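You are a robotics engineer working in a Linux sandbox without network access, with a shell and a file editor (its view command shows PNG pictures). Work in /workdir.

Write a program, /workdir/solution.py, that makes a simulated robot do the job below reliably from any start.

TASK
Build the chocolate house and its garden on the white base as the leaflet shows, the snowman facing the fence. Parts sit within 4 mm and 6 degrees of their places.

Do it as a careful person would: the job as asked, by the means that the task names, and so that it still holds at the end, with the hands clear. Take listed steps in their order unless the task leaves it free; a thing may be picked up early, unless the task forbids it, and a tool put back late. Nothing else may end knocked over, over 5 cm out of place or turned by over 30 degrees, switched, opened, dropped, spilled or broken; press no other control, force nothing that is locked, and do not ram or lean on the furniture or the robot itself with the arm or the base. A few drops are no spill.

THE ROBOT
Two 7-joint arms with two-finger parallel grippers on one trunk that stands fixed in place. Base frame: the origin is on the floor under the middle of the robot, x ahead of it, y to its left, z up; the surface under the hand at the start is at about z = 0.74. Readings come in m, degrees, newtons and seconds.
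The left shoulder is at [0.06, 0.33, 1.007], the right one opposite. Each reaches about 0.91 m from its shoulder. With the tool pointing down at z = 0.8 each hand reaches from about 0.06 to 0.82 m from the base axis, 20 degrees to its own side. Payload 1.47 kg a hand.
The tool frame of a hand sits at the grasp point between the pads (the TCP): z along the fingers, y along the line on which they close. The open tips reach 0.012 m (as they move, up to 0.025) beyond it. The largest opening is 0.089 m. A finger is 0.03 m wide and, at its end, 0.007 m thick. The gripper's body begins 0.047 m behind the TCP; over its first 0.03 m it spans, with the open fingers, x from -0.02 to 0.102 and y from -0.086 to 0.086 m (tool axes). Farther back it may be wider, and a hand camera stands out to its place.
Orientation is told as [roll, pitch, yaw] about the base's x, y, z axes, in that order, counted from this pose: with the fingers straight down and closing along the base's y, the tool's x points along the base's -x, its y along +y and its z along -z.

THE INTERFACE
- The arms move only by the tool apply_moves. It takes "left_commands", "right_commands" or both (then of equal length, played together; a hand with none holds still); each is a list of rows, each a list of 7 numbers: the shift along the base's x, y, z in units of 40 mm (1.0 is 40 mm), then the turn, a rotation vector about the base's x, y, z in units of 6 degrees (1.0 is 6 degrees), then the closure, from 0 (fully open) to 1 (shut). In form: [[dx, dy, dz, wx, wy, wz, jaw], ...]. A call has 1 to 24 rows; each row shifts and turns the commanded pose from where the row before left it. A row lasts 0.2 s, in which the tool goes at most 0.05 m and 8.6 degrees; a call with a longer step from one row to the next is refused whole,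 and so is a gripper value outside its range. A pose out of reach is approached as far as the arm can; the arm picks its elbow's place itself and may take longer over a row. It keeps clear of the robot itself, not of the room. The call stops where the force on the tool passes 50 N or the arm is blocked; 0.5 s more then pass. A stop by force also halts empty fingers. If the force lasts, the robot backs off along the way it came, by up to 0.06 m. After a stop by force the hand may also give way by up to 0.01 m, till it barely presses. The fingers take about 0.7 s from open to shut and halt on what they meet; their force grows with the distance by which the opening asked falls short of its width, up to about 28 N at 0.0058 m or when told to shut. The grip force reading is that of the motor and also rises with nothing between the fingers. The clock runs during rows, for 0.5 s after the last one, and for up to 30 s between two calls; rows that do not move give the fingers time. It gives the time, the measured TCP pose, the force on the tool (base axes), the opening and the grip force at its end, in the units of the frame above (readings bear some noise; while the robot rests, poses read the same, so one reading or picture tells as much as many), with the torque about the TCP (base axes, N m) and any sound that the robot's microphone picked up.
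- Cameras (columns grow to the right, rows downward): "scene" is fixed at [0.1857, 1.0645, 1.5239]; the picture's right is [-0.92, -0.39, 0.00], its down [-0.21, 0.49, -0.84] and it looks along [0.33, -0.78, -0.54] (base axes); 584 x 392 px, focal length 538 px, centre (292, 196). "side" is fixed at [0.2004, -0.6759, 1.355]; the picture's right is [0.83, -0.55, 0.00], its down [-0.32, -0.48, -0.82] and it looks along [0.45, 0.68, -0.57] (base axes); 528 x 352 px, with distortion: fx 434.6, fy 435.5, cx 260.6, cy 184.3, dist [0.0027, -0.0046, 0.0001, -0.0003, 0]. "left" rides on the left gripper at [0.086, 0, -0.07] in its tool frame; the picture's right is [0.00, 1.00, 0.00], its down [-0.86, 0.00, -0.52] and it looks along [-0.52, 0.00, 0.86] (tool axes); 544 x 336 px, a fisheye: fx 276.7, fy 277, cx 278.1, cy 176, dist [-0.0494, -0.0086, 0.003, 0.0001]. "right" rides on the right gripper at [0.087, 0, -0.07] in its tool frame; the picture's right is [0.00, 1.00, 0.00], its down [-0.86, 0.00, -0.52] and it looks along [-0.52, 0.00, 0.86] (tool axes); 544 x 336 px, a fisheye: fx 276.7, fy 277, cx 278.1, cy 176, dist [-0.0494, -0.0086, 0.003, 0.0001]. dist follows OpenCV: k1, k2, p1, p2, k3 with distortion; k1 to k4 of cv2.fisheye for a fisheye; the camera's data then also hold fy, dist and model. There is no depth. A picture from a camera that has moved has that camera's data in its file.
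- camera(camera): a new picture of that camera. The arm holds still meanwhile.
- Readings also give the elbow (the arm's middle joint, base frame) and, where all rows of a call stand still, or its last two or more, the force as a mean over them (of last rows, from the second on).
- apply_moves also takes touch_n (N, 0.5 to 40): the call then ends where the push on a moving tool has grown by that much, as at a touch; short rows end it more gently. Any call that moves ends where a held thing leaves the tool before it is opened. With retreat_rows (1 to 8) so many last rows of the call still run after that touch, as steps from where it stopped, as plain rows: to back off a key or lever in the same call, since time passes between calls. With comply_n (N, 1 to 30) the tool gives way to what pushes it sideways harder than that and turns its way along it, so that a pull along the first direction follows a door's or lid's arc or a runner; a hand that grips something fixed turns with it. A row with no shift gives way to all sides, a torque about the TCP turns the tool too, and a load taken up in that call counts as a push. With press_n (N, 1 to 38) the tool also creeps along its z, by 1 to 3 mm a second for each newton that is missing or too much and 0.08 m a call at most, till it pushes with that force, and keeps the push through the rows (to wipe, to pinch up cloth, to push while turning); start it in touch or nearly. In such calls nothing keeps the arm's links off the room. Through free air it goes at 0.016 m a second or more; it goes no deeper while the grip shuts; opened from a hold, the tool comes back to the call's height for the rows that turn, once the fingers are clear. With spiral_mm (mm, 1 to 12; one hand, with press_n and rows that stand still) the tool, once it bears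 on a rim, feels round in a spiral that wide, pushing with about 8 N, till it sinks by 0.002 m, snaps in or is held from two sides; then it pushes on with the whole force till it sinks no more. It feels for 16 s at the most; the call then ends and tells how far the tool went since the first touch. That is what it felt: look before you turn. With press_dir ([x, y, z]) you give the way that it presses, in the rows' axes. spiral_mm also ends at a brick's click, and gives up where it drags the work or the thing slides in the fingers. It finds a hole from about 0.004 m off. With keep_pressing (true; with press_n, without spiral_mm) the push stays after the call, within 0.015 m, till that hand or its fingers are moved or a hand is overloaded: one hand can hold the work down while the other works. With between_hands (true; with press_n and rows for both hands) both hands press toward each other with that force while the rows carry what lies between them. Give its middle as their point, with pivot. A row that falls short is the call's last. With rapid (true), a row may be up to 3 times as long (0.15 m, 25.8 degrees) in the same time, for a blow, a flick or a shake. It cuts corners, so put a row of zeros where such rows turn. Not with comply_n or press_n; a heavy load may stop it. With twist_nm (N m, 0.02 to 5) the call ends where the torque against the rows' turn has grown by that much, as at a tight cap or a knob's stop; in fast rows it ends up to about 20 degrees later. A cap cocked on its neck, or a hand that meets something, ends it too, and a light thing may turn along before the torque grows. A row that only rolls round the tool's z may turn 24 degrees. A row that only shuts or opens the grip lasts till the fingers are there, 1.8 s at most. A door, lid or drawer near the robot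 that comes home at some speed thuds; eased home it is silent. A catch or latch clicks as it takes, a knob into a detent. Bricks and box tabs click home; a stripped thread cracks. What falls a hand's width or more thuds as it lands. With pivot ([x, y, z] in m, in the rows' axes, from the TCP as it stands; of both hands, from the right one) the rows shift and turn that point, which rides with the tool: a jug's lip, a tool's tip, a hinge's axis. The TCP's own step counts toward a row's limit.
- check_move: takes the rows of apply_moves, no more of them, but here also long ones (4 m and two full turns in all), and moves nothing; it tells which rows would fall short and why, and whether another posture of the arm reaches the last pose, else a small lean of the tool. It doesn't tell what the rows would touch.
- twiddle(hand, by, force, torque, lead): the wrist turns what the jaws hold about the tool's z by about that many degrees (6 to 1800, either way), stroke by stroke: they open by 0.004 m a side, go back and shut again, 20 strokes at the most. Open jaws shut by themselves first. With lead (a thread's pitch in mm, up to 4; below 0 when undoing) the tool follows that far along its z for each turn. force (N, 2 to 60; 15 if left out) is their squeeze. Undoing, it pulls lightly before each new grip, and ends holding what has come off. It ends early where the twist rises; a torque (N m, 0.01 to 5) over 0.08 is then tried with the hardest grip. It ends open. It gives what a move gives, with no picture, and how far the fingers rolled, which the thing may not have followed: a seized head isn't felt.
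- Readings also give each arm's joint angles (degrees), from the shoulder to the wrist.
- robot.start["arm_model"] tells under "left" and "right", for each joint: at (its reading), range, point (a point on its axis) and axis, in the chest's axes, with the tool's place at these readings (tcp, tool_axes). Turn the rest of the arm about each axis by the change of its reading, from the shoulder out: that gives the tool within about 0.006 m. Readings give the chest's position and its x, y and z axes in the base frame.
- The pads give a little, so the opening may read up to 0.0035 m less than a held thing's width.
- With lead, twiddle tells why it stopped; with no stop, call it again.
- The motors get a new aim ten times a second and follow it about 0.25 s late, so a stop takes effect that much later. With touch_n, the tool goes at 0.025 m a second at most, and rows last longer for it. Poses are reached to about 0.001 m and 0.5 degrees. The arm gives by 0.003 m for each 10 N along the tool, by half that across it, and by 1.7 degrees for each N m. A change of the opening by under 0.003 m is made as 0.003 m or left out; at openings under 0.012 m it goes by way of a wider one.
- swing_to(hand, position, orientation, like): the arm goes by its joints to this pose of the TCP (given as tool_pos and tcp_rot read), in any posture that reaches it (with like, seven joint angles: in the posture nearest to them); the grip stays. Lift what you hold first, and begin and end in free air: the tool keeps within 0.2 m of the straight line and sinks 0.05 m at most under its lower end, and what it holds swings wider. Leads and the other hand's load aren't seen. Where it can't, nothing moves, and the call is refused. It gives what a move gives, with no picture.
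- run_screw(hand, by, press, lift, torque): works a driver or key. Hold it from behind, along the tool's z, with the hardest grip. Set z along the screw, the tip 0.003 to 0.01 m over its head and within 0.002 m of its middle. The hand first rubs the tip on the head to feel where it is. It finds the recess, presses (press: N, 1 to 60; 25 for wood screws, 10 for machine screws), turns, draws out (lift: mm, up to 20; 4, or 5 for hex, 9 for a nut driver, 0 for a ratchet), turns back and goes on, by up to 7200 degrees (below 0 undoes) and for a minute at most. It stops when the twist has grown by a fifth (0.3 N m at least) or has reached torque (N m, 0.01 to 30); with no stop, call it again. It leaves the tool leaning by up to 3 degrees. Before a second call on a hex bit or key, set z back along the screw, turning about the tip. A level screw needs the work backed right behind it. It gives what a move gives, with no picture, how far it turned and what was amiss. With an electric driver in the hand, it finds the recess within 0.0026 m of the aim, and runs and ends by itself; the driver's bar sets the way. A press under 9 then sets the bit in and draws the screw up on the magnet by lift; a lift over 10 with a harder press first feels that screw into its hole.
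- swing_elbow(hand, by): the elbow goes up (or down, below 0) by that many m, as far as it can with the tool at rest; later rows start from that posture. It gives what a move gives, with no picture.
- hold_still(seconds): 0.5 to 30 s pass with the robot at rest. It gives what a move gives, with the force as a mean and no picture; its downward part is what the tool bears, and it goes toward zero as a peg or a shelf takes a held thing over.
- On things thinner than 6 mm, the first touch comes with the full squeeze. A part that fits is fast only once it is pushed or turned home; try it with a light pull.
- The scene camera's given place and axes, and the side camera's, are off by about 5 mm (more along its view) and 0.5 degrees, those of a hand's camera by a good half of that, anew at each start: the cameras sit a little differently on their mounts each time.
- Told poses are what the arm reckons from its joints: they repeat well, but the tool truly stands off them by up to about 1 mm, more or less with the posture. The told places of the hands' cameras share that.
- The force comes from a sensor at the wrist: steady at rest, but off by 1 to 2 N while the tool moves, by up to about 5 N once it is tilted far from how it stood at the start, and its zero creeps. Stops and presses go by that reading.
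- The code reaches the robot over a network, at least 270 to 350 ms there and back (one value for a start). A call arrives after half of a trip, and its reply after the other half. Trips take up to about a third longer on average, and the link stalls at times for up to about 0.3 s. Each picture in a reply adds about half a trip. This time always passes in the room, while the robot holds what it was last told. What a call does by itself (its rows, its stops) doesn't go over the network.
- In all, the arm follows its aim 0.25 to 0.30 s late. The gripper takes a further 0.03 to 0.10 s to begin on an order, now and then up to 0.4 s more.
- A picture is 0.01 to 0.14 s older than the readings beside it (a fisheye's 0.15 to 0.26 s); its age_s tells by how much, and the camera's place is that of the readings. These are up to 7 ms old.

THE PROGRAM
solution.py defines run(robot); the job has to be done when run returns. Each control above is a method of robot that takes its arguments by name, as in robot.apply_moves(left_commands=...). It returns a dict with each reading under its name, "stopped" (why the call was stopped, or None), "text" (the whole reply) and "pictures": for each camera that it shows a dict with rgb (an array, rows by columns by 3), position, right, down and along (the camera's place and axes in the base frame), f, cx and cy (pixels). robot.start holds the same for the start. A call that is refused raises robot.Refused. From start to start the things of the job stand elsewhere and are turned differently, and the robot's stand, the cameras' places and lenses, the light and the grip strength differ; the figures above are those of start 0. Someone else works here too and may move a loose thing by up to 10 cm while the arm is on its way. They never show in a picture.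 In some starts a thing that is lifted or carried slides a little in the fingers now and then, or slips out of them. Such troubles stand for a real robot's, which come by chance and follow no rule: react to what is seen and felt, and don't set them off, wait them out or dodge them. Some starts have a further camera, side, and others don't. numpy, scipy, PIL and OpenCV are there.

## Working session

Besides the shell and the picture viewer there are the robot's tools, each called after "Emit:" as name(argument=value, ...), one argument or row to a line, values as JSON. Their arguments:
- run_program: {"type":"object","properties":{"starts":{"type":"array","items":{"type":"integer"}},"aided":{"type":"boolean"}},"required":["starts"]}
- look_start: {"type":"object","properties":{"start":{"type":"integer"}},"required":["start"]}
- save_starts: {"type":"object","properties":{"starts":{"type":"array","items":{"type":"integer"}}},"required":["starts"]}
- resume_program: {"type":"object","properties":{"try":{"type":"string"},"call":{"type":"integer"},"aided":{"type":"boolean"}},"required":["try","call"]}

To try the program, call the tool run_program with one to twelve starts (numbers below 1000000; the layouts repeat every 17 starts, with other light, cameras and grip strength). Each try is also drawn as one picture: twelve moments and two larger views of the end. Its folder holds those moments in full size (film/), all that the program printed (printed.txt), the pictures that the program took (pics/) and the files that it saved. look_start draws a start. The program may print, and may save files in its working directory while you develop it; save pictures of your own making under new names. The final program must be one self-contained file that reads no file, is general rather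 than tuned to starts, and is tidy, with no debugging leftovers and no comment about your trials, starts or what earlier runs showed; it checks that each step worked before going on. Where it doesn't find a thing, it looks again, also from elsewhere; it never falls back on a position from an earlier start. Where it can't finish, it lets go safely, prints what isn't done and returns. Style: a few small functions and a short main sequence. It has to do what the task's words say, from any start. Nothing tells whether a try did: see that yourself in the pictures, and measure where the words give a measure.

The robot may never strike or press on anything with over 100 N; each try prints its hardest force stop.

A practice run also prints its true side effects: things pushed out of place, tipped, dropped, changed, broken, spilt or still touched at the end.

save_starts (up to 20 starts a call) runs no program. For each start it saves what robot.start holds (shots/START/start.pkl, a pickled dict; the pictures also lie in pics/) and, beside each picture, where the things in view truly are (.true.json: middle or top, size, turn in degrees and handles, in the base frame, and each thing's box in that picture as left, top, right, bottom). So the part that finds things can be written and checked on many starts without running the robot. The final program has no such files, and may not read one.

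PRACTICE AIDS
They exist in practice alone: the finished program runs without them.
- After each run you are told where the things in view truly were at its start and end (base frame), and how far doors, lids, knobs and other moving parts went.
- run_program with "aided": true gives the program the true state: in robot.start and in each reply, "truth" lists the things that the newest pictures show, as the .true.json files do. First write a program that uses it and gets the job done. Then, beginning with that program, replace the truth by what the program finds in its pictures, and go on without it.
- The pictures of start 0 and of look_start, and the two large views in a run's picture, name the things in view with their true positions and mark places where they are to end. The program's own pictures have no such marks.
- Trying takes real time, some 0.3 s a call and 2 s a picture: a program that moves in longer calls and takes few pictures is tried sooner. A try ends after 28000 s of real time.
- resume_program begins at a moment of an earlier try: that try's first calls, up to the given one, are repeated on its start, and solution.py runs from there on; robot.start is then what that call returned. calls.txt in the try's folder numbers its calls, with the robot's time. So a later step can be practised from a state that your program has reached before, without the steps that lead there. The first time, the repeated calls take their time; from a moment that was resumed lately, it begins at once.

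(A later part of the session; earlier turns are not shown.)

```bash
cd /workdir; cat src/f_scene.py
```

```text
# ---------------------------------------------------------------- the table and what is on it

Guess = collections.namedtuple("Guess", "merit share purity state place views")
LOOKING_OPENING = 21.0
CLEAR, PRESENT = 0.55, 0.42


class Scene:
    """Both arms, and what is known of the things on the table."""

    def __init__(self, robot):
        self.arms = [Arm(robot, side) for side in ("left", "right")]
        self.table, self.back = 740.0, 650.0
        self.base = Thing("base", BASE, shift(0, 0, self.table + BOARD))
        self.things = [self.base]

    def explore(self):
        """Find the base, calibrate the cameras on it and then find all the rest."""
        self.find(self.base, [arm.look() for arm in self.arms], clear=0.3)
        views = []
        for arm in self.free_arms(self.base.middle):
            views += self.tune(arm, feel=not views) + self.survey(arm)
        rack, tray = (Thing(*board, shift(0, 0, self.table + BOARD)) for board in (("rack", RACK), ("tray", TRAY)))
        for board, load in ((rack, ON_RACK), (tray, ON_TRAY)):
            self.things += [board] + [Part(kind, shift(x, y, -SOCKET), board) for kind, x, y in load]
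            self.find(board, views)
        self.things.append(Part(WAFERS, shift(0, -77.3, 0), tray))
        for kind in (ROOFS, ROOFS, BODIES, HEADS):
            self.things.append(Part(kind, shift(0, 0, self.table)))
            self.find(self.things[-1], views)

    def tune(self, arm, feel):
        """Calibrate an arm's camera on the base, if asked after feeling its height. Returns the looks that it took."""
        arm.opening = LOOKING_OPENING
        for _ in range(4):
            with contextlib.suppress(Trouble):
                self.use(arm)
                if feel:
                    self.table = feel_height(arm, self.base) - BOARD
                    self.base.pose[2, 3] = self.table + BOARD
                return calibrate(arm, self.base)
            self.find(self.base, self.survey(arm), clear=0.3)
        raise Trouble(f"the {arm.side} camera can't be calibrated")

    def parts(self, kind):
        return [thing for thing in self.things if thing.shape is kind.shape]

    @property
    def boards(self):
        return [thing for thing in self.things if not isinstance(thing, Part)]

    def slots(self, kind):
        return [(board, slot) for shape, slot in kind.slots for board in self.boards if board.shape is shape]

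    def group(self, thing):
        """A thing together with the parts that stand on it, if it is the rack or the tray."""
        return [thing] + [part for part in self.things if part.carrier is thing is not self.base]

    def bounds(self):
        """The table, and the space behind the farthest thing, where the leaflet stands."""
        return [Thing("table", BEYOND, shift(0, 0, self.table)),
                Thing("leaflet", BEYOND, shift(self.back + 15, 0, self.table) @ turn("y", -75))]

    def free_arms(self, place):
        return sorted([arm for arm in self.arms if not arm.part], key=lambda arm: norm(arm.chain.shoulder - place))

    def use(self, arm):
        for other in self.arms:
            if other is not arm:
                other.park()

    def survey(self, arm, further=0.0):
        """Pictures of an arm's half of the table."""
        self.use(arm)
        views = []
        for x, y, yaw, lean in ((480, 280, 180, -12), (610, 130, 180, -10), (590, 330, 0, -35), (510, 60, -25, -25)):
            arm.travel(arm.aloft(tool_pose((x + further, y * arm.sign, TRAVEL_HEIGHT), (yaw + further / 2) * arm.sign, lean)))
            views.append(arm.look())
        return views

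    def look_at(self, arm, place, yaws):
        """A close view of a place, with the camera on about one of these sides."""
        above = np.r_[place[:2], self.table + 155]
        inward = unit((arm.chain.shoulder - above) * (1, 1, 0))
        options = np.array(list(itertools.product(yaws, (0, -30, 30, -80, 80), (0, -20, 15), (0, 40, 80, 130), (0, 50))))
        poses = np.array([tool_pose(above + back * inward + (0, 0, up), yaw + off, lean) for yaw, off, lean, back, up in options])
        sight = inv(poses @ arm.mount) @ np.r_[place[:2], min(place[2], above[2] - 80), 1]
        across, down = np.degrees(np.arctan2(sight[:, :2].T, sight[:, 2]))
        costs = abs(options) @ (0, 1 / 40, 1 / 40, 1 / 80, 1 / 50) + (across / 35) ** 4 + ((down + 10) / 15) ** 4
        strain = arm.chain.solve(poses)[1]
        ranked, obstacles = np.argsort(costs + 3 * strain ** 4), self.things + self.bounds()
        free = (pose for pose in poses[ranked[strain[ranked] < 1][:60]] if crowding([pose], arm.opening, obstacles) < 0.1)
        self.use(arm)
        arm.travel(next(free, arm.aloft(poses[ranked[0]])))
        return arm.look()

    def look_round(self, place):
        """Close views of a place from three sides."""
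        arm = self.free_arms(place)[0]
        arm.opening = LOOKING_OPENING
        return [self.look_at(arm, place, [bearing(place - arm.chain.shoulder) + yaw]) for yaw in (-60, 60, 180)]

    def find(self, thing, views, fallen=False, clear=CLEAR):
        """Find a thing anywhere on the table. Till it is clear, look closer at the best guess, or from elsewhere."""
        visited, last = [thing.middle] * fallen, thing.state
        for attempt in range(9):
            guesses = sorted(self.guesses(thing, views, fallen), key=lambda guess: -guess.merit)
            afar = [guess for guess in guesses if all(norm((guess.place - place)[:2]) > 45 for place in visited)]
            best = guesses[0] if guesses else None
            sure = best and best.share > clear - 0.015 * attempt and best.purity > min(0.4, 1 - best.share)
            if sure and not (fallen and afar and best is afar[0]):
                return self.adopt(thing, best)
            thing.state = last
            if afar and (attempt % 3 < 2 or afar[0].share > clear):
                visited.append(afar[0].place)
                views = views[-16:] + self.look_round(afar[0].place)
            else:
                views = [view for arm in self.free_arms(thing.middle) for view in self.survey(arm, (0, 40, -50)[attempt // 3])]
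        raise Trouble(f"the {thing.name} is nowhere to be seen")

    def leads(self, thing, search, fallen):
        """States from which to fit a thing: where it was, where it may have dropped in, and where its colours show."""
        states, flip = [thing.state], thing.shape.spin(turn("x" if fallen else "z", 180))
        tilts, levels = ([np.eye(4), *thing.kind.tilts], (0, 0, BOARD - SOCKET, BOARD, BOARD)) if fallen else ([np.eye(4)], [0])
        seeds = search.seeds(tilts, levels, 6000)
        poses = [*search.climb(seeds, np.array([1, 1, 0, 0, 0, 1]))]
        if fallen:
            sockets = self.slots(thing.kind) + [(self.base, seat) for seat in thing.kind.seats]
            states += [thing.origin or thing.state] + [(board, slot, True) for board, slot in sockets]
            askew = posed(0, Rotation.random(200, 0).as_rotvec(True))
            poses += [*search.climb(np.r_[seeds, search.seeds(askew, levels, 12000)], 1)]
        flips = [np.eye(4), flip][:1 + (fallen or thing in self.boards)]
        return states + [(None, pose @ flip, not fallen) for pose in poses for flip in flips]

    def guesses(self, thing, views, fallen):
        """Where a thing may be, by its colours and its outline. It must rest on something, and not lie in another part."""
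        traced, load = self.group(thing), [other for other in self.things if thing in (other, other.carrier)]
        known = [other for other in self.things if other not in load] + self.bounds()[:1]
        search = Search(thing, load, views, known, self.table)
        for thing.state in self.leads(thing, search, fallen):
            if search.scores(thing.pose[None])[1] < 0.2 or thing.middle[0] > WORKSPACE[..., 0].max():
                continue
            best = sorted(views, key=lambda view: -len(view.outline(traced[-1], self.things)[0])
                          / norm(view.camera[:3, 3] - thing.middle) ** 2)[:3]
            share = fit(thing, best, self.things, thing.spans(6 if fallen else 12), traced)
            if fallen and share > 0.2:
                faced = thing.kind.face(thing, best, self.things) or thing.kind is HEADS
                share, thing.pose = thing.match(best, self.things, thing.spans(2)) if faced else (0.0, thing.pose)
                self.settle(thing)
            (score,), (purity,) = search.scores(thing.pose[None])
            score = max(score, share - 0.7)
            if (share > 0.2 and score > 0 and min(map(thing.distance, known)) < 6
                    and not (isinstance(thing, Part) and any(map(thing.sinks_into, known)))):
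                yield Guess(score * share ** 2 * (1 + 0.15 * thing.level), share, purity, thing.state, thing.middle, best)

    def adopt(self, thing, guess):
        thing.state = guess.state
        if isinstance(thing, Part):
            thing.kind.face(thing, guess.views, self.things)
        self.back = max(self.back, carry(thing.pose, thing.shape.points)[:, 0].max())

    def settle(self, thing):
        """Level the model of a fallen thing where it is nearly level, and then let it down onto what bears it."""
        if thing.upright:
            return
        if thing.shape.axis:
            _, first, second = np.roll(thing.pose[2, :3], -"xyz".index(thing.shape.axis))
            thing.pose = thing.pose @ thing.shape.spin(turn(thing.shape.axis, bearing((second, -first))))
        up = thing.pose[2, :3]
        level = unit(up * (abs(up) > sine(3.5)))
        thing.pose = thing.pose @ thing.shape.spin(twist(np.r_[0, 0, 0, np.degrees(np.cross(level, up))]))
        thing.upright = level[2] > 0.9999
        rises = self.table + np.array([0, BOARD - SOCKET, BOARD]) - carry(thing.pose, thing.shape.corners)[:, 2].min()
        if thing.level and abs(rises).min() < 2.5:
            thing.pose = shift(0, 0, min(rises, key=abs)) @ thing.pose

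    def find_again(self, thing):
        """Find a thing that has been moved, or has fallen. If it stood on a board, that may have been moved."""
        views, root = self.look_round(thing.middle), thing.carrier or thing
        if root in self.boards:
            with contextlib.suppress(Trouble):
                seen = root.at(root.pose)
                if fit(seen, views, [other for other in self.things if other is not root], root.spans(12)) > 0.7:
                    root.pose = seen.pose
                else:
                    self.find(root, views)
                    views = self.look_round(thing.middle)
                return self.measure(thing, views, 2)
            thing.put_on(None)
        self.find(thing, views, fallen=isinstance(thing, Part))

    def measure(self, thing, views, doubt):
        """Fit a thing, and the board under it, to close views."""
        root = thing.carrier or thing
        before = root.state, thing.state
        fit(root, views, self.things, root.spans(doubt), self.group(root))
        share = fit(root, views, self.things, root.spans(1).clip((1, 1, 1, 0, 0, 0)), self.group(root))
        if thing is not root:
            share = fit(thing, views, self.things, thing.spans(1) * (1, 1, 1, 2, 2, 2))
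        if share < PRESENT:
            root.state, thing.state = before
            raise Lost(thing)
        self.settle(thing)
```

```bash
cd /workdir; cat src/d_arm.py src/e_parts.py
```

```text
# ---------------------------------------------------------------- the arms

FULL_OPENING = 88.9
CLEAR_HEIGHT, TRAVEL_HEIGHT = 900.0, 1000.0


class Chain:
    """An arm's kinematics, for postures with the elbow up."""

    def __init__(self, start, side):
        model, chest = start["arm_model"][side], np.array(start["chest axes"])
        origin = 1000 * np.array(start["chest position"])
        self.at, self.limits = np.array(model["at"]), np.array(model["range"])
        self.points = 1000 * np.array(model["point"]) @ chest + origin
        self.axes = unit(np.array(model["axis"]) @ chest)
        self.tool = shift(*1000 * np.array(model["tcp"]) @ chest + origin)
        self.tool[:3, :3] = Rotation.from_matrix((np.array(model["tool_axes"]) @ chest).T).as_matrix()
        self.shoulder = self.points[0]

    def forward(self, joints):
        """The tool's pose and each joint's point and axis, for a stack of postures."""
        pose, points, axes = np.tile(np.eye(4), (len(joints), 1, 1)), [], []
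        for point, axis, angles in zip(self.points, self.axes, (joints - self.at).T):
            points.append(pose[:, :3] @ np.r_[point, 1])
            axes.append(pose[:, :3, :3] @ axis)
            link = np.tile(np.eye(4), (len(joints), 1, 1))
            link[:, :3, :3] = Rotation.from_rotvec(angles[:, None] * axis, degrees=True).as_matrix()
            link[:, :3, 3] = point - link[:, :3, :3] @ point
            pose = pose @ link
        return pose @ self.tool, np.stack(points, 1), np.stack(axes, 1)

    def solve(self, goals):
        """Joint angles for a stack of tool poses, and the strain of each: 0 at ease, 1 or more out of reach."""
        goals = np.array(goals)
        wrist = goals[:, :3, 3] - 200 * goals[:, :3, 2] - self.shoulder
        joints = np.tile([0.0, 10, 0, 95, 0, 70, 0], (len(goals), 1))
        joints[:, 0] = np.degrees(np.arctan2(wrist[:, 1], wrist[:, 0])) * np.sign(self.axes[0, 2])
        for step in range(30):
            pose, points, axes = self.forward(joints)
            spin = Rotation.from_matrix(goals[:, :3, :3] @ pose[:, :3, :3].transpose(0, 2, 1)).as_rotvec()
            error = np.c_[goals[:, :3, 3] - pose[:, :3, 3], 250 * spin]
            slopes = np.concatenate([np.cross(axes, pose[:, None, :3, 3] - points), 250 * axes], axis=2)
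            slopes[:, slice(0, 6) if step < 3 else 2] = 0
            change = np.linalg.solve(slopes @ slopes.transpose(0, 2, 1) + 300 * np.eye(7), slopes @ error[..., None])
            joints += np.degrees(change[..., 0]).clip(-(60 if step < 3 else 20), 60 if step < 3 else 20)
        joints = (joints + 180) % 360 - 180
        room = np.minimum(joints - self.limits[:, 0], self.limits[:, 1] - joints).min(1)
        stretch = norm(points[:, 5] - self.shoulder, axis=1)
        trunk = np.clip(points[:, 5], *np.sort([self.shoulder * (1, 0, 1), self.shoulder * (1, -1, 1)], axis=0))
        strain = np.max([(stretch - 570) / 78, (330 - stretch) / 70, (25 - room) / 20, (40 - abs(joints[:, 5])) / 25,
                         (280 - norm(points[:, 5] - trunk, axis=1)) / 70, norm(error, axis=1) - 1], axis=0)
        return joints, strain.clip(0)


class Arm:
    """One arm with its gripper and camera."""

    def __init__(self, robot, side):
        self.robot, self.side, self.chain = robot, side, Chain(robot.start, side)
        self.sign = 1 if side == "left" else -1
        self.bias, self.part, self.hold = np.zeros(6), None, None
        self.read(robot.start)
        self.opening = min(self.width, FULL_OPENING)
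        mount = inv(self.pose) @ told_camera(robot.start["pictures"][side])
        self.told_mount = self.mount = (shift(mount[0, 3], 0, mount[2, 3]) @ turn("y", np.degrees(np.arcsin(mount[0, 2])))
                                        @ turn("z", 90))

    def read(self, reply):
        self.reading = shift(*1000 * np.array(reply[self.side + "_tool_pos"]))
        self.reading[:3, :3] = Rotation.from_euler("xyz", reply[self.side + "_tcp_rot"], degrees=True).as_matrix()
        self.pose = stepped(self.reading @ DOWN, self.bias)
        self.width = 1000 * reply[self.side + "_gripper_width"]
        if self.part and "left the tool" in (reply["stopped"] or ""):
            raise Lost(self.release())
        return reply["stopped"]

    def release(self):
        """Let go of the part, and return it."""
        part, self.part = self.part, None
        part.put_on(None)
        self.draw_back(self.hold.release)
        return part

    def draw_back(self, opening):
        self.grip(opening)
        self.line(self.pose @ shift(0, 0, -45), stride=10)

    def play(self, steps, **options):
        """Play shifts and turns; return why the robot stopped early, if it did."""
        jaw = float(np.clip(1 - self.opening / FULL_OPENING, 0, 1))
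        rows = [[*map(float, np.array(step) / (40, 40, 40, 6, 6, 6)), jaw] for step in steps]
        for first in range(0, len(rows), 24):
            reply = self.robot.apply_moves(**{self.side + "_commands": rows[first:first + 24]}, **options)
            if self.read(reply):
                return reply["stopped"]
        return None

    def line(self, *goals, stride=40.0, **options):
        """Go straight from pose to pose, by stride mm a row at most, and settle."""
        steps = []
        for start, goal in zip((self.pose, *goals), goals):
            step = gap(start, goal)
            count = int(max(norm(step[:3]) / stride, norm(step[3:]) / 7)) + 1
            steps += [step / count] * count + [np.zeros(6)]
        return self.play(steps + [np.zeros(6)], **options)

    def nudge(self, goal):
        """Make a small correction as part of a larger move, since the arm ignores steps that are too fine."""
        askew = norm(gap(self.pose, goal)[5]) > 0.18 or norm(gap(self.pose, goal)[3:]) > 0.7
        self.line(stepped(goal, [0, 0, 4, 0, 0, 1.5 * askew]), goal, touch_n=7)

    def grip(self, opening):
        self.opening = opening
        self.play([np.zeros(6)])

    def grips(self, width):
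        """Whether the fingers bear on something that wide, once they have come to rest."""
        for _ in range(4):
            before = self.width
            self.read(self.robot.hold_still(seconds=0.5))
            if abs(self.width - before) < 0.3:
                break
        return abs(self.width - width) < 3

    def reaches(self, poses):
        return self.chain.solve(poses)[1] < 1

    def aloft(self, pose):
        """The nearest pose at travelling height that is easy to reach."""
        inward = unit((self.chain.shoulder - pose[:3, 3]) * (1, 1, 0))
        poses = [shift(*back * inward) @ raised(pose, TRAVEL_HEIGHT) for back in range(0, 161, 20)]
        return poses[(self.chain.solve(poses)[1] + 0.05 * np.arange(len(poses))).argmin()]

    def swing(self, goal):
        """Go by the joints, with the elbow up; False if the robot finds no way."""
        turned_by = Rotation.from_matrix((goal @ DOWN)[:3, :3]).as_euler("xyz", degrees=True)
        try:
            self.read(self.robot.swing_to(hand=self.side, position=(goal[:3, 3] / 1000).tolist(),
                                          orientation=turned_by.tolist(), like=self.chain.solve([goal])[0][0].tolist()))
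        except self.robot.Refused:
            return False
        return True

    def cross(self, goal, splits=3):
        """Swing to a pose at travelling height, in shorter legs where one would dip or is refused."""
        way = self.chain.forward(np.linspace(*self.chain.solve([self.pose, goal])[0], 9))[0]
        if (way[:, 2, 3].min() > TRAVEL_HEIGHT - 35 or not splits) and self.swing(goal):
            return
        if not splits:
            raise Trouble(f"the {self.side} arm finds no way")
        self.cross(self.aloft(way[4]), splits - 1)
        self.cross(goal, splits - 1)

    def travel(self, goal):
        """Go straight up, across at travelling height and straight down to a pose in free air."""
        if self.pose[2, 3] < TRAVEL_HEIGHT - 10:
            self.line(raised(self.pose, CLEAR_HEIGHT), self.aloft(self.pose))
        self.cross(self.aloft(goal))
        stopped = None
        for pose, options in ((raised(goal, CLEAR_HEIGHT), {}), (goal, {"stride": 10, "touch_n": 10})):
            if norm(gap(self.pose, pose)) > 3 and not stopped:
                stopped = self.line(pose, **options)
        if norm(gap(self.pose, goal)) > 6:
            raise Trouble(f"the {self.side} arm fell short: {stopped}")

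    def park(self):
        pose = tool_pose((280, 500 * self.sign, 1060), 0)
        if norm(gap(self.pose, pose)) > 10:
            self.travel(pose)

    def look(self):
        """Take a picture. Its camera's place tells the tool's pose more finely than the readings do."""
        picture = self.robot.camera(camera=self.side)["pictures"][self.side]
        self.pose = told_camera(picture) @ inv(self.told_mount)
        self.bias = gap(self.reading @ DOWN, self.pose)
        return View(picture, self.pose @ self.mount, Thing("hand", hand_shape(round(self.width)), self.pose))


def raised(pose, height):
    return shift(0, 0, max(0, height - pose[2, 3])) @ pose


def tool_pose(place, yaw, lean=0.0):
    """The tool at a place with its camera toward yaw, leaning toward the camera's side."""
    return shift(*place) @ turn("z", yaw) @ turn("y", lean) @ turn("x", 180)


def feel_height(arm, base):
    """The height of the base's top, by a light touch."""
    outward = unit((base.pose[:3, 3] - arm.chain.shoulder) * (1, 1, 0))
    tool = tool_pose(base.pose[:3, 3] - 40 * outward + (0, 0, fingertip(arm.opening)), bearing(outward) - 45 * arm.sign)
    arm.travel(shift(0, 0, 15) @ tool)
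    for _ in range(6):
        before = arm.pose[2, 3]
        touched = arm.line(shift(0, 0, -15) @ tool, stride=0.7, touch_n=4)
        if touched and before - arm.pose[2, 3] < 1:
            return before - fingertip(arm.width)
    raise Trouble("the base can't be felt")


def calibrate(arm, base):
    """Find how the camera truly sits on the hand, from looks at the base from all round. Returns those looks."""
    outward = (base.pose[:3, 3] - arm.chain.shoulder) * (1, 1, 0)
    above = base.pose[:3, 3] + (0, 0, 130) - unit(outward) * max(0, norm(outward) - 620)
    poses = [tool_pose(above, bearing(outward) + yaw) for yaw in (-135, -45, 45, 135)]
    poses += [tool_pose(above + (0, 0, 10) - 70 * unit(outward), bearing(outward) + yaw, lean)
              for yaw, lean in ((150, 12), (0, -35))]
    looks = []
    for pose in itertools.compress(poses, arm.reaches(poses)):
        arm.travel(pose)
        view, seen = arm.look(), base.at(base.pose)
        fit(seen, [view], [], (14, 14, 8, 0, 0, 3))
        share = fit(seen, [view], [], (2, 2, 2, 1, 1, 1))
        if share < 0.3:
            raise Lost(base)
        if share > 0.6:
            points = view.outline(seen, [])[0][::3]
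            looks.append((view, carry(inv(seen.pose), points), view.pixels(points)))
    if len(looks) < 4:
        raise Lost(base)

    def misses(guess):
        for view, _, _ in looks:
            view.camera = view.hand.pose @ arm.mount @ twist(guess[:6])
        pose = base.pose @ shift(*guess[6:8]) @ turn("z", guess[8])
        return np.concatenate([(view.pixels(carry(pose, points)) - pixels).ravel() for view, points, pixels in looks]
                              + [guess[:6] * (0.3, 0.3, 0.3, 3, 3, 3)])

    best = least_squares(misses, np.zeros(9), loss="soft_l1", f_scale=0.7).x
    if np.percentile(abs(misses(best)), 90) > 1.5:
        raise Lost(base)
    arm.mount = arm.mount @ twist(best[:6])
    base.pose = base.pose @ shift(*best[6:8]) @ turn("z", best[8])
    return [view for view, _, _ in looks]


# ---------------------------------------------------------------- the parts, their seats and how they are held

HALF_FINGER = 15.5


class Hold:
    """A way to hold a part: the fingertips' place on it, the hand's yaw and lean, and the width between the pads."""

    def __init__(self, place, yaw, lean, width, frame=np.eye(4), effort=0.0):
        self.pose = frame @ tool_pose(place, yaw, lean) @ shift(0, 0, -fingertip(width))
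        self.width, self.effort = width, effort + 0.6 * abs(sine(lean))
        self.opening, self.release = (min(width + room, FULL_OPENING) for room in (14, 7))


class Kind:
    """A kind of part.

    fallen: further holds, for a part that is not upright. tilts: how such a part may be laid on the table.
    turns: the turns about its own z axis that leave it the same. face: finds which way it faces.
    soft: it must not be squeezed. depth: how deep it goes into its seat.
    slant: how far it comes in sideways for each mm down. slide: how far it is slid home along its x axis.
    slots: where on the boards it may wait to be taken anew."""

    def __init__(self, name, shape, seats, holds, fallen=(), tilts=(turn("x", 90),), turns=(0, 180), face=lambda *_: True,
                 soft=False, depth=SOCKET, slant=0.0, slide=0.0, slots=()):
        self.name, self.shape, self.seats, self.holds, self.face = name, shape, seats, holds, face
        self.fallen = [hold for hold in fallen
                       if Thing("hand", hand_shape(hold.width + 4), hold.pose).distance(Thing(name, shape)) > 0]
        self.turns, self.slots, self.tilts = [turn("z", angle) for angle in turns], slots, tilts
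        self.soft, self.depth, self.slant, self.slide = soft, depth, np.r_[0, slant, 1], slide


class Part(Thing):
    def __init__(self, kind, pose, carrier=None):
        super().__init__(kind.name, kind.shape, pose, carrier)
        self.kind, self.seat, self.origin, self.setbacks = kind, None, None, collections.Counter()

    @property
    def holds(self):
        return self.kind.holds + ([] if self.upright else self.kind.fallen)

    def match(self, views, things, spans, slid=0.0):
        """How well a copy of it, slid down so far, can be fitted to some views, and at which pose."""
        copy = Thing(self.name, ICING if self.shape is ROOF and self.upright else self.shape, self.pose @ shift(0, 0, -slid))
        return fit(copy, views, [thing for thing in things if thing is not self], spans), copy.pose


def around(height, width, reach=15, leans=(0, 12, -12, 24, -24), **options):
    """Holds with the fingertips reaching so far beyond a point on the part's axis."""
    return [Hold((-reach * sine(lean), 0, height - reach * sine(90 + lean)), 0, lean, width, **options) for lean in leans]


def down_to(height, width, leans, yaws=(0,), reach=0):
    """Holds with the fingertips' lowest corners at that height."""
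    return [Hold(carry(turn("z", yaw), np.array([-reach * sine(lean), 0, height + HALF_FINGER * abs(sine(lean))])),
                 yaw, lean, width) for yaw in yaws for lean in leans]


def pinches(*pairs, reach=2.5, leans=(0, 20, -20, 34, -34, 44, -44, 52, -52)):
    """Holds on a part that lies on its side, between two points (x, z, x, z) of its outline.

    A leaning hand takes it with the fingertips' corners, which reach so far beyond those points."""
    holds = []
    for first, second in np.reshape(pairs, (-1, 2, 2)):
        x, z = (first + second) / 2
        frame = shift(x, 0, z) @ turn("y", -bearing(second - first)) @ turn("x", -90)
        for yaw, lean in itertools.product((90, 270), leans):
            along = np.sign(lean) * (6 * sine(90 + 2 * lean) - HALF_FINGER * sine(90 + lean))
            place = carry(turn("z", yaw), np.array([along, 0, HALF_FINGER * abs(sine(lean)) - reach]))
            holds.append(Hold(place, yaw, lean, norm(second - first), frame, 1.5))
    return holds


def either_side(*pairs):
    return [np.multiply(pair, (side, 1, side, 1)) for side in (1, -1) for pair in pairs]


def sockets(*places, yaw=0):
    return [shift(x, y, -SOCKET) @ turn("z", yaw) for x, y in places]


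ANY_TURN = range(0, 360, 15)
RIDGE = shift(0, 22, 100 - SOCKET)
GABLE_SEATS, STICK_SEATS = sockets((0, 68.5), (0, -24.5)), sockets((-26, -74), (26, -74))
FENCE_SEATS = sockets((-80, -74), (80, -74))
LONG_SLOTS = [(RACK, slot) for slot in sockets((0, 84), (0, 42))]
SHORT_SLOTS = LONG_SLOTS + [(BASE, slot) for slot in FENCE_SEATS]

GABLES = Kind("gable", GABLE, GABLE_SEATS, around(80, 7),
              pinches(*either_side((61.6, 63.5, 65.6, 60.5), (50, 0, 61.2, 62.9))),
              slots=LONG_SLOTS + [(BASE, slot) for slot in GABLE_SEATS])
WALLS = Kind("side wall", WALL, sockets((-46.5, 22), (46.5, 22), yaw=90), around(54, 7, leans=(0, 10, -10)),
             pinches(*[(-40.5, z, 40.5, z) for z in (38, 20)], *[(x, 0, x, 61) for x in (0, -20, 20)]),
             face=face_wall, slots=LONG_SLOTS)
DOORS = Kind("door", DOOR, sockets((0, -34.5)),
             [Hold((0, 4.3 - 15 * sine(90 + lean), 25 - 15 * sine(lean)), -90, lean, 28) for lean in (10, 15, 20)],
             pinches((-14, 36, 14, 36), (-14, 15, 14, 15), (0, 0, 0, 56), (-14, 0, 4, 55.4), (14, 0, -4, 55.4)),
             slant=-0.2, slots=SHORT_SLOTS)
ROOFS = Kind("roof", ROOF, [RIDGE @ turn("z", yaw) @ turn("y", SLOPE) @ shift(36.3, 0, -3.7) for yaw in (0, 180)],
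             down_to(12.7, 24, (0, 12, -12, 24, -24, 36, -36), (0, 180), 16),
             [hold for side in (-90, 90) for yaw in (-90, 90) for hold in
              around(34, 7, 12, (0,), frame=shift(0, 0, 7.2) @ turn("y", side) @ turn("z", yaw), effort=5)],
             tilts=(turn("y", -40), turn("y", 40)), turns=(0,), face=face_roof, slide=5.5)
WAFERS = Kind("wafer", WAFER, [RIDGE @ shift(0, 0, 3.2) @ turn("z", 90)],
              down_to(2.5, 12.05, (0, 7, -7, 14, -14, 28, -28)), tilts=(), face=face_wafer, soft=True)
TREES = Kind("tree", TREE, sockets((-101, 45), (101, 45)), around(64, 7),
             pinches((-19, 42, 19, 42), (-25, 18, 25, 18), (-13.5, 63, 13.5, 63), (-9, 8, 9, 8),
                     *either_side((25, 18, -19, 42), (25, 18, -13.5, 63), (9, 0, -13.5, 63))), slots=SHORT_SLOTS)
BODIES = Kind("snowman's body", BODY, [shift(97, -25, -9.5)], around(23, 33, 9, (0, 12, -12, 20, -20)),
              [hold for roll in (0, 35, -35) for hold in
               around(0, 33, 7, range(-168, 169, 24), frame=shift(0, 0, 23) @ turn("x", roll), effort=1.5)],
              tilts=(turn("x", 60),), turns=ANY_TURN, face=face_body, soft=True, depth=9.5)
HEADS = Kind("snowman's head", HEAD, [shift(97, -25, 21.3) @ turn("z", 180)], down_to(31, 15, (0, 12, -12, 22, -22), ANY_TURN),
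             pinches((-12, 31, 12, 31), (-12, 22, 12, 22), reach=10.5)
             + pinches((-12, 8, 12, 8), (0, 0.5, 0, 40.5), (-3.3, -11, 3.3, -11), reach=4, leans=(0,)), turns=(0,), face=face_head, soft=True, depth=8)
STICKS = Kind("candy stick", STICK, STICK_SEATS, around(50, 10),
              pinches((-5, 38, 5, 38), (-5, 15, 5, 15), (-5, 52, 5, 52), (0, 0, 0, 60), reach=4),
              turns=ANY_TURN, face=face_stick, slots=[(BASE, slot) for slot in STICK_SEATS])
FENCES = Kind("fence", FENCE, FENCE_SEATS, around(24, 7, 8, (0, 10, -10)) + around(35, 7, 8, (0, 10, -10, 20, -20), effort=1),
              pinches((-35, 31, 35, 31), (-35, 15, 35, 15), *[(x, 0, x, 40) for x in (0, -28, 28)]), slots=SHORT_SLOTS)

LEAFLET = [GABLES, WALLS, DOORS, ROOFS, WAFERS, TREES, BODIES, HEADS, STICKS, FENCES]
SNOWMAN = BODIES, HEADS
ON_RACK = [(DOORS, 0, -84), (WALLS, 0, -42), (WALLS, 0, 0), (GABLES, 0, 42), (GABLES, 0, 84)]
ON_TRAY = [(TREES, -47, 77), (TREES, 47, 77), (FENCES, -47, 33), (FENCES, 47, 33), (STICKS, -72, -19), (STICKS, -26, -19)]
```

```bash
cd /workdir; cat src/g_plan.py src/h_job.py
```

```text
# ---------------------------------------------------------------- choosing a hand and a hold

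Move = collections.namedtuple("Move", "cost part arm hold start_turn carrier seat final")
NO_MOVE = Move(np.inf, *[None] * 7)


def crowding(tools, opening, obstacles):
    """A cost for the hand coming near things at these poses; infinite if it would run into one."""
    hands = [Thing("hand", hand_shape(opening), tool) for tool in tools]
    cost = 0.0
    for thing in obstacles:
        if thing.shape is BEYOND or norm(thing.middle[:2] - tools[0][:2, 3]) < 300:
            room = min(hand.distance(thing) for hand in hands)
            if room < -0.5:
                return np.inf
            cost += max(0.0, 1 - room / 10) ** 2 + 3 * max(0.0, 0.8 - room)
    return cost


def efforts(arm, tools, possible):
    """How hard it is for an arm to work at each of an array of tool poses, and to rise from there."""
    costs = np.full(possible.shape, np.inf)
    if possible.any():
        strain = np.maximum(*[arm.chain.solve(shift(0, 0, rise) @ tools[possible])[1] for rise in (0, 60)])
        costs[possible] = np.where(strain < 0.95, 2 * strain ** 2 + 1.5 * (1 + tools[possible][:, 2, 2]), np.inf)
    return costs


class Stand:
    """A pose at which a part is taken or set down, and the cost of working there by each arm, hold and turn."""

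    def __init__(self, scene, part, carrier, local, toll=0.0, final=False):
        self.carrier, self.local, self.toll, self.final, self.checked = carrier, local, toll, final, set()
        self.obstacles = scene.bounds() + [thing for thing in scene.things if thing is not part]
        self.holds, pose = part.holds, carrier.pose @ local if carrier else local
        self.upright = bool(carrier) or pose[2, 2] > 0.99
        self.tools = np.array([pose @ np.array(part.kind.turns) @ hold.pose for hold in self.holds])
        lowest = np.array([(tools[:, 2] @ np.c_[corners, np.ones(len(corners))].T).min(1) for tools, corners in
                           zip(self.tools, [hand_shape(hold.opening).corners for hold in self.holds])])
        possible = (self.tools[..., 2, 2] < -0.35) & (lowest > scene.table - 0.5)
        self.costs = np.array([efforts(arm, self.tools, possible) for arm in scene.arms])
        if final:
            self.costs += 0.15 * (1 + self.tools[..., :3, 0] @ unit(scene.base.middle - pose[:3, 3]))

    def confirm(self, arm, hold):
        """Count the crowding at the best turn for an arm and a hold; tell whether that had been done already."""
        spin = self.costs[arm, hold].argmin()
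        if (hold, spin) in self.checked:
            return True
        tool, opening = self.tools[hold, spin], self.holds[hold].release if self.final else self.holds[hold].opening
        way = [tool, tool @ shift(0, 0, -35), shift(0, 0, 60) @ tool]
        self.costs[:, hold, spin] += crowding(way, opening, self.obstacles)
        self.checked.add((hold, spin))
        return False


def first_stand(scene, part):
    """Where a part is now. If it is held, that arm and hold are the only choice."""
    stand = Stand(scene, part, None, part.pose)
    stand.upright = part.upright
    for number, arm in enumerate(scene.arms):
        if arm.part is part:
            stand.costs[:] = np.inf
            stand.costs[number, part.holds.index(arm.hold), 0] = 0.01
            stand.checked.add((part.holds.index(arm.hold), 0))
    return stand


def route(scene, part, stands):
    """The first move on the cheapest way from the first stand to the last. Crowding is counted only where it matters.

    The snowman's balls roll in the fingers, so they go to their seats only after they have stood on their pegs."""
    holds = part.holds
    extras = np.array([[[stand.toll + hold.effort + part.setbacks[arm, hold, bool(stand.carrier)] for hold in holds]
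                        for arm in scene.arms] for stand in stands])
    while True:
        costs = np.array([stand.costs.min(2) for stand in stands])
        legs = (costs[:, None] + (costs + extras)[None]).reshape(len(stands), len(stands), -1)
        legs[[part.kind in SNOWMAN and not stand.upright and stands[-1].final for stand in stands], -1] = np.inf
        totals, onward = dijkstra(legs.min(2).T, indices=len(stands) - 1, return_predecessors=True)
        if totals[0] > 40:
            return NO_MOVE
        path = [0]
        while onward[path[-1]] >= 0:
            path.append(onward[path[-1]])
        grips = [(a, b, divmod(legs[a, b].argmin(), len(holds))) for a, b in zip(path, path[1:])]
        if all(stands[end].confirm(*grip) for a, b, grip in grips for end in (a, b)):
            (arm, hold), goal = grips[0][2], stands[path[1]]
            taken, left = (part.kind.turns[stand.costs[arm, hold].argmin()] for stand in (stands[0], goal))
            return Move(totals[0], part, scene.arms[arm], holds[hold], taken, goal.carrier, goal.local @ left, goal.final)


def clear_spots(scene, part):
    """The roomiest patches of the table within easy reach."""
    spots = np.array([(x, y, scene.table) for x in range(340, 661, 40) for y in range(-300, 301, 40)])
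    others = np.concatenate([carry(thing.pose, thing.shape.points[::3]) for thing in scene.things if thing is not part])
    room = np.array([min(120, norm(others[:, :2] - spot[:2], axis=1).min()) - 0.1 * norm(spot[:2] - (470, 0))
                     - 1000 * any(board.distance(part.at(shift(*spot))) < 15 for board in scene.boards) for spot in spots])
    return [shift(*spots[index]) for index in spread_out(spots / 4, room, 3, 1)]


def laid(part, tilt):
    """The pose of a part that lies over the origin, tilted so."""
    return shift(*-carry(tilt, part.shape.middle)[:2], -carry(tilt, part.shape.corners)[:, 2].min()) @ tilt


def rests(scene, part, seat=None):
    """Stands at which a part may wait to be taken anew: free slots, and the table."""
    kind, spots = part.kind, clear_spots(scene, part)
    places = [(board, slot, 2) for board, slot in scene.slots(kind) if slot is not seat]
    places += [(None, spot @ turn("z", yaw), 4 if kind.slots else 2)
               for spot in spots for yaw in range(0, 360 // len(kind.turns), 45)]
    if not part.upright:
        places += [(None, spot @ turn("z", yaw) @ laid(part, tilt), 5)
                   for spot in spots for yaw in range(0, 360, 45) for tilt in kind.tilts]
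    return [Stand(scene, part, carrier, local, toll) for carrier, local, toll in places
            if all(part.at(carrier.pose @ local if carrier else local).distance(other) > 1
                   for other in scene.things if other not in (part, carrier))]


def vacant(scene, kind):
    return [seat for seat in kind.seats if not any(part.seat is seat for part in scene.parts(kind))]


def ends(scene, part, seat):
    return [first_stand(scene, part), Stand(scene, part, scene.base, seat, final=True)]


def plan(scene, part, seat):
    """The next move for a part: straight to its seat, or to a rest on the way there."""
    start, goal = ends(scene, part, seat)
    move = route(scene, part, [start, goal])
    return move if move.cost < 4 else route(scene, part, [start, *rests(scene, part, seat), goal])


def way_out(scene, part):
    """The level shift that gives a fallen part the most room, without running it into anything."""
    others = [thing for thing in scene.things + scene.bounds()[1:] if thing is not part]

    def rooms(step):
        return np.array([part.at(shift(*step) @ shift(0, 0, 2) @ part.pose).distance(other) for other in others])

    def cost(step):
        blocked = any((rooms(share * step) < np.minimum(rooms(0 * step), 1) - 1).any() for share in (0.25, 0.5, 1))
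        return 100 * blocked + ((1 - rooms(step) / 30) ** 2).sum() + norm((part.middle + step)[:2] - (480, 0)) / 1000

    return min((np.array([x, y, 0]) for length in (25, 50) for x, y in circle(0, 0, length, 12)), key=cost)


def finger_on(scene, part, step):
    """The arm and the tool pose that best put the shut fingertips on top of a part, to drag it by a step."""
    obstacles = scene.bounds() + [thing for thing in scene.things if thing is not part]
    options = []
    for x, y in [(0, 0)] + circle(0, 0, 18, 6):
        above = part.middle + (x, y, 100)
        drop = part.entry(above, np.array([[0.0, 0.0, -1.0]]))[0]
        for arm, yaw, lean in itertools.product(scene.arms, range(0, 360, 45), (0, 25, -25) if drop < np.inf else ()):
            tool = tool_pose(above - (0, 0, drop - HALF_FINGER * abs(sine(lean))), yaw, lean) @ shift(0, 0, -fingertip(0))
            options.append((np.hypot(x, y) / 18 + abs(lean) / 25, arm, tool))
    ranked = sorted(options, key=lambda option: option[0] + 2 * option[1].chain.solve([option[2]])[1][0] ** 2)
    for _, arm, tool in ranked:
        way = [tool, shift(*step) @ tool, shift(0, 0, 40) @ tool]
        if arm.reaches(way).all() and crowding(way, 0, obstacles) < 2:
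            return arm, tool
    raise Trouble(f"no hand can get at the {part.name}")


def choose(scene, kind):
    """The vacant seat that is hardest to fill, and the spare part that suits it best."""
    spare = [part for part in scene.parts(kind) if part.seat is None]
    options = [min(((route(scene, part, ends(scene, part, seat)).cost, part, seat) for part in spare),
                   key=lambda option: option[0]) for seat in vacant(scene, kind)]
    return max(options, key=lambda option: option[0])[1:]


# ---------------------------------------------------------------- taking a part

def grasp(move):
    return move.part.pose @ move.start_turn @ move.hold.pose


def approach(scene, move):
    """Bring the hand before a part and measure it from two sides; tell whether it lies as the move assumes."""
    arm, part, planned = move.arm, move.part, move.part.pose

    def as_planned(views):
        faced = part.kind.face(part, views, scene.things) or not move.final
        return faced and move.hold in part.holds and norm(gap(planned, part.pose)) < 15

    sides = bearing(planned[:3, 1]) + np.array([-30, 30]) if part.kind is HEADS else bearing(grasp(move)[:3, 0]) + np.array([-90, 90])
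    arm.opening = move.hold.opening
    aside = scene.look_at(arm, part.middle, sides)
    scene.measure(part, [aside], 12 if part.upright else 3)
    if not as_planned([aside]):
        return False
    arm.travel(grasp(move) @ shift(0, 0, -45))
    ahead = arm.look()
    if part.upright:
        scene.measure(part, [ahead], 4)
    scene.measure(part, [ahead, aside], 2)
    return as_planned([ahead, aside])


def pick(scene, move):
    """Take a part and lift it clear."""
    arm, part, hold, tool = move.arm, move.part, move.hold, grasp(move)
    if arm.line(tool, stride=10, touch_n=7):
        arm.line(shift(0, 0, 1.2) @ arm.pose)
        if not part.upright and arm.line(shift(0, 0, 1.2) @ tool, stride=1, touch_n=5):
            arm.line(shift(0, 0, 0.6) @ arm.pose)
    reached = norm(gap(arm.pose, tool)) < 3.5
    if reached:
        arm.grip(hold.width - min(0.6, 0.5 * sum(part.setbacks.values())) if part.kind.soft else 0)
    if not (reached and (arm.grips(hold.width) or part.kind.soft)):
        arm.draw_back(hold.opening)
        raise Trouble(f"the {part.name} wasn't caught")
    arm.look()
    arm.part, arm.hold, part.origin = part, hold, part.state
    part.carrier = Thing("pads", None, np.eye(4), arm)
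    part.local = twist(untwist(inv(arm.pose) @ tool) * (1, 0, 1, 0, 1, 0)) @ inv(hold.pose)
    arm.line(shift(0, 0, 14) @ arm.pose, stride=5)
    arm.line(shift(0, 0, 100) @ arm.pose)
    check_hold(scene, arm, arm.look())


def follow_slip(scene, part, view, share):
    """While a pinched part's model fits poorly, shift and then swivel it between the pads, if that clearly helps."""
    pads = part.carrier
    for spans, poor in (((3, 0.5, 3, 0.2, 0, 0.2), 0.8), ((3, 1, 3, 2, 10, 2), 0.6)):
        if share < poor:
            before, found = pads.state, fit(pads, [view], scene.things, spans, [part])
            pads.state, share = (pads.state, found) if found > share + 0.2 else (before, share)
    return share


def check_hold(scene, arm, view):
    """See that the part is still in the hand, and how it lies there."""
    part = arm.part
    if part.upright and part.kind in (*SNOWMAN, ROOFS):
        spans = (5, 1, 6, 0, 2, 0) if part.kind is ROOFS else (0, 0, 7, 0, 0, 0)
        part.pose = max((part.match([view], scene.things, spans, slid) for slid in (0, 10)), key=lambda match: match[0])[1]
    share = fit(part.carrier, [view], scene.things, (0, 0.5, 0, 0.2, 0, 0.2), [part])
    if not part.upright and (part.kind.soft or arm.hold in part.kind.fallen):
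        share = follow_slip(scene, part, view, share)
    if part.kind.soft:
        held = face_wafer(part, [view], scene.things) if part.kind is WAFERS else share > PRESENT
    else:
        held = abs(arm.width - arm.hold.width) < 3 or arm.grips(arm.hold.width)
    if not held:
        raise Lost(arm.release())


def drag(scene, part):
    """Pull a part that can't be gripped where it lies out into the open, under the fingertips."""
    step = way_out(scene, part)
    arm, tool = finger_on(scene, part, step)
    arm.opening = 0
    scene.use(arm)
    arm.travel(shift(0, 0, 15) @ tool)
    arm.line(shift(0, 0, -2) @ tool, stride=0.7, touch_n=4)
    arm.play([np.r_[step / 20, 0, 0, 0]] * 20, press_n=3, press_dir=[0, 0, -1], touch_n=10)
    arm.line(shift(0, 0, 45) @ arm.pose, stride=10)
    part.pose = shift(*step) @ part.pose
    raise Lost(part)


# ---------------------------------------------------------------- setting it in its place

HOVER, JAMMED = 32.0, 3.2


def seat_pose(move):
    return move.carrier.pose @ move.seat if move.carrier else move.seat


def seat_axes(move):
    """The axes along which a part is aimed and lowered."""
    return seat_pose(move)[:3, :3] if move.carrier else np.eye(3)


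def tool_for(move, place):
    """Where the tool must be for the held part to stand so far off its seat."""
    return shift(*seat_axes(move) @ place) @ seat_pose(move) @ inv(move.part.pose) @ move.arm.pose


def offset(move):
    """How far the part is shifted and turned off its seat."""
    return (gap(seat_pose(move), move.part.pose).reshape(2, 3) @ seat_axes(move)).ravel()


def sight(scene, move, doubt):
    """Look at the held part and the base together."""
    view = move.arm.look()
    check_hold(scene, move.arm, view)
    if move.carrier:
        scene.measure(move.carrier, [view], doubt)


def aim(scene, move, place):
    """Bring the held part exactly to a place over its seat."""
    for _ in range(3):
        sight(scene, move, 4)
        error = offset(move) - np.r_[place, 0, 0, 0]
        move.arm.nudge(tool_for(move, place))
        if norm(error[:2]) < 1.5 and norm(error[3:]) < 1.2:
            return


def lower(scene, move, feel_round):
    """Lower the held part till it bears, feeling round for the opening if asked; tell whether it went in."""
    arm, part, kind, down = move.arm, move.part, move.part.kind, -seat_axes(move)[:, 2]
    arm.line(shift(*down * (offset(move)[2] + 1)) @ arm.pose, stride=1.5, touch_n=4 if kind.soft else 7)
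    if kind in SNOWMAN:
        check_hold(scene, arm, arm.look())
    if offset(move)[2] > kind.depth + 1.5:
        part.pose = shift(*down * (offset(move)[2] - kind.depth)) @ part.pose
    if feel_round and offset(move)[2] > kind.depth - 2.5:
        arm.play([np.zeros(6)] * 2, press_n=10, spiral_mm=3, press_dir=down.tolist())
    return offset(move)[2] < kind.depth - 2.5 or not move.carrier


def set_in(scene, move):
    """Put the held part into its seat; where it bears too soon, try again a little to the side.

    A part that has slid in the fingers bears too soon as well: a touch on the rim, well aside, tells by how much."""
    arm, kind = move.arm, move.part.kind
    slide = kind.slide * move.final
    for attempt, (x, y) in enumerate([(0, 0), (0, 2.5), (0, 0), (0.7, 0.3), (-0.7, -0.3), (0, -2.5), (0, 0.7), (0, -0.7)]):
        aim(scene, move, (x, y, HOVER) if not slide else (-slide, 0, HOVER))
        if lower(scene, move, attempt > 2 and abs(y) < 1 and not kind.soft and not slide):
            if slide:
                height = offset(move)[2] + 0.7
                arm.line(tool_for(move, (-slide, 0, height)), tool_for(move, (-0.5, 0, height)), stride=1, touch_n=5)
            return
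        arm.line(shift(*seat_axes(move)[:, 2] * (HOVER - offset(move)[2])) @ arm.pose, stride=5)
    raise Trouble(f"the {kind.name} would not go in")


def place(scene, move):
    """Carry the held part to its seat, set it in, let go and see that it stays."""
    arm, part, kind = move.arm, move.part, move.part.kind
    rise = scene.base.pose[:3, :3] @ kind.slant * max(25, scene.table + 95 - seat_pose(move)[2, 3])
    over = (-kind.slide * move.final, 0, HOVER)
    scene.use(arm)
    arm.travel(shift(*rise) @ tool_for(move, over))
    sight(scene, move, 12)
    arm.line(shift(*rise) @ tool_for(move, over), tool_for(move, over), stride=10, touch_n=7)
    set_in(scene, move)
    arm.release()
    part.state = move.carrier, move.seat, bool(move.carrier) or move.seat[2, 2] > 0.99
    view = arm.look()
    if move.carrier:
        fit(move.carrier, [view], scene.things, move.carrier.spans(3))
    share, part.pose = part.match([view], scene.things, part.spans(3))
    if share < PRESENT:
        raise Lost(part)
    scene.settle(part)


def note_seat(scene, part):
    """Note in which seat a part has been let go, if in any; tell whether it has."""
    telling, play = part.shape.telling | (part.kind is HEADS), 6 if part.kind.slots else 3.5
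    for seat, spin in itertools.product(vacant(scene, part.kind), part.kind.turns):
        error = untwist(inv(scene.base.pose @ seat @ spin) @ part.pose)
        there = norm(error[:3]) < play and error[2] < JAMMED and norm(error[3:] * telling) < 5
        if there and all(arm.part is not part for arm in scene.arms):
            part.state, part.seat = (scene.base, seat @ spin, True), seat
    return part.seat is not None


# ---------------------------------------------------------------- the job

def build(scene, kind):
    """Fill a vacant seat with a part of this kind. Tell whether that went smoothly."""
    part, seat = choose(scene, kind)
    for _ in range(24):
        if note_seat(scene, part):
            return not part.setbacks
        move = plan(scene, part, seat)
        if move is NO_MOVE and part.carrier:
            break
        attempt = move.arm, move.hold, bool(move.carrier)
        try:
            if move is NO_MOVE:
                drag(scene, part)
            elif move.arm.part:
                place(scene, move)
            elif approach(scene, move):
                pick(scene, move)
        except Lost as lost:
            part.setbacks[attempt] += 0.3
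            scene.find_again(lost.thing)
        except Trouble:
            part.setbacks[attempt] += 5 if move.arm and move.arm.part else 1
    raise Trouble(f"the {part.name} would not go into its place")


def inspect(scene):
    """Look at the work from three sides, and find whatever has left its seat."""
    views = scene.look_round(scene.base.middle)
    fit(scene.base, views, scene.things, scene.base.spans(12))
    for part in [thing for thing in scene.things if isinstance(thing, Part) and thing.seat is not None]:
        shown = sum(len(view.outline(part, scene.things)[0]) for view in views)
        share, pose = part.match(views, scene.things, part.spans(3) + (0, 0, 4 * bool(part.setbacks), 0, 0, 0))
        if shown > 40 and (share < 0.35 or gap(part.pose, pose)[2] > JAMMED):
            part.seat, part.pose = None, part.pose if share < 0.35 else pose
            scene.find_again(part)
            note_seat(scene, part)


def unbuilt(scene):
    return [kind for kind in LEAFLET for _ in vacant(scene, kind)]


def withdraw(scene):
    """Set down whatever is still held, and take both hands away."""
    for arm in sorted(scene.arms, key=lambda arm: arm.pose[2, 3]):
        for rest in rests(scene, arm.part) if arm.part else []:
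            move = route(scene, arm.part, [first_stand(scene, arm.part), rest]) if arm.part else NO_MOVE
            with contextlib.suppress(Trouble):
                if move.arm:
                    place(scene, move)
        with contextlib.suppress(Trouble):
            arm.park()


def run(robot):
    scene = Scene(robot)
    try:
        scene.explore()
        for _ in range(30):
            if unbuilt(scene) and not (build(scene, unbuilt(scene)[0]) and unbuilt(scene)):
                inspect(scene)
    except Trouble as trouble:
        print(f"Stopped: {trouble}.")
    withdraw(scene)
    if unbuilt(scene):
        print("Not in place:", ", ".join(kind.name for kind in unbuilt(scene)))
```

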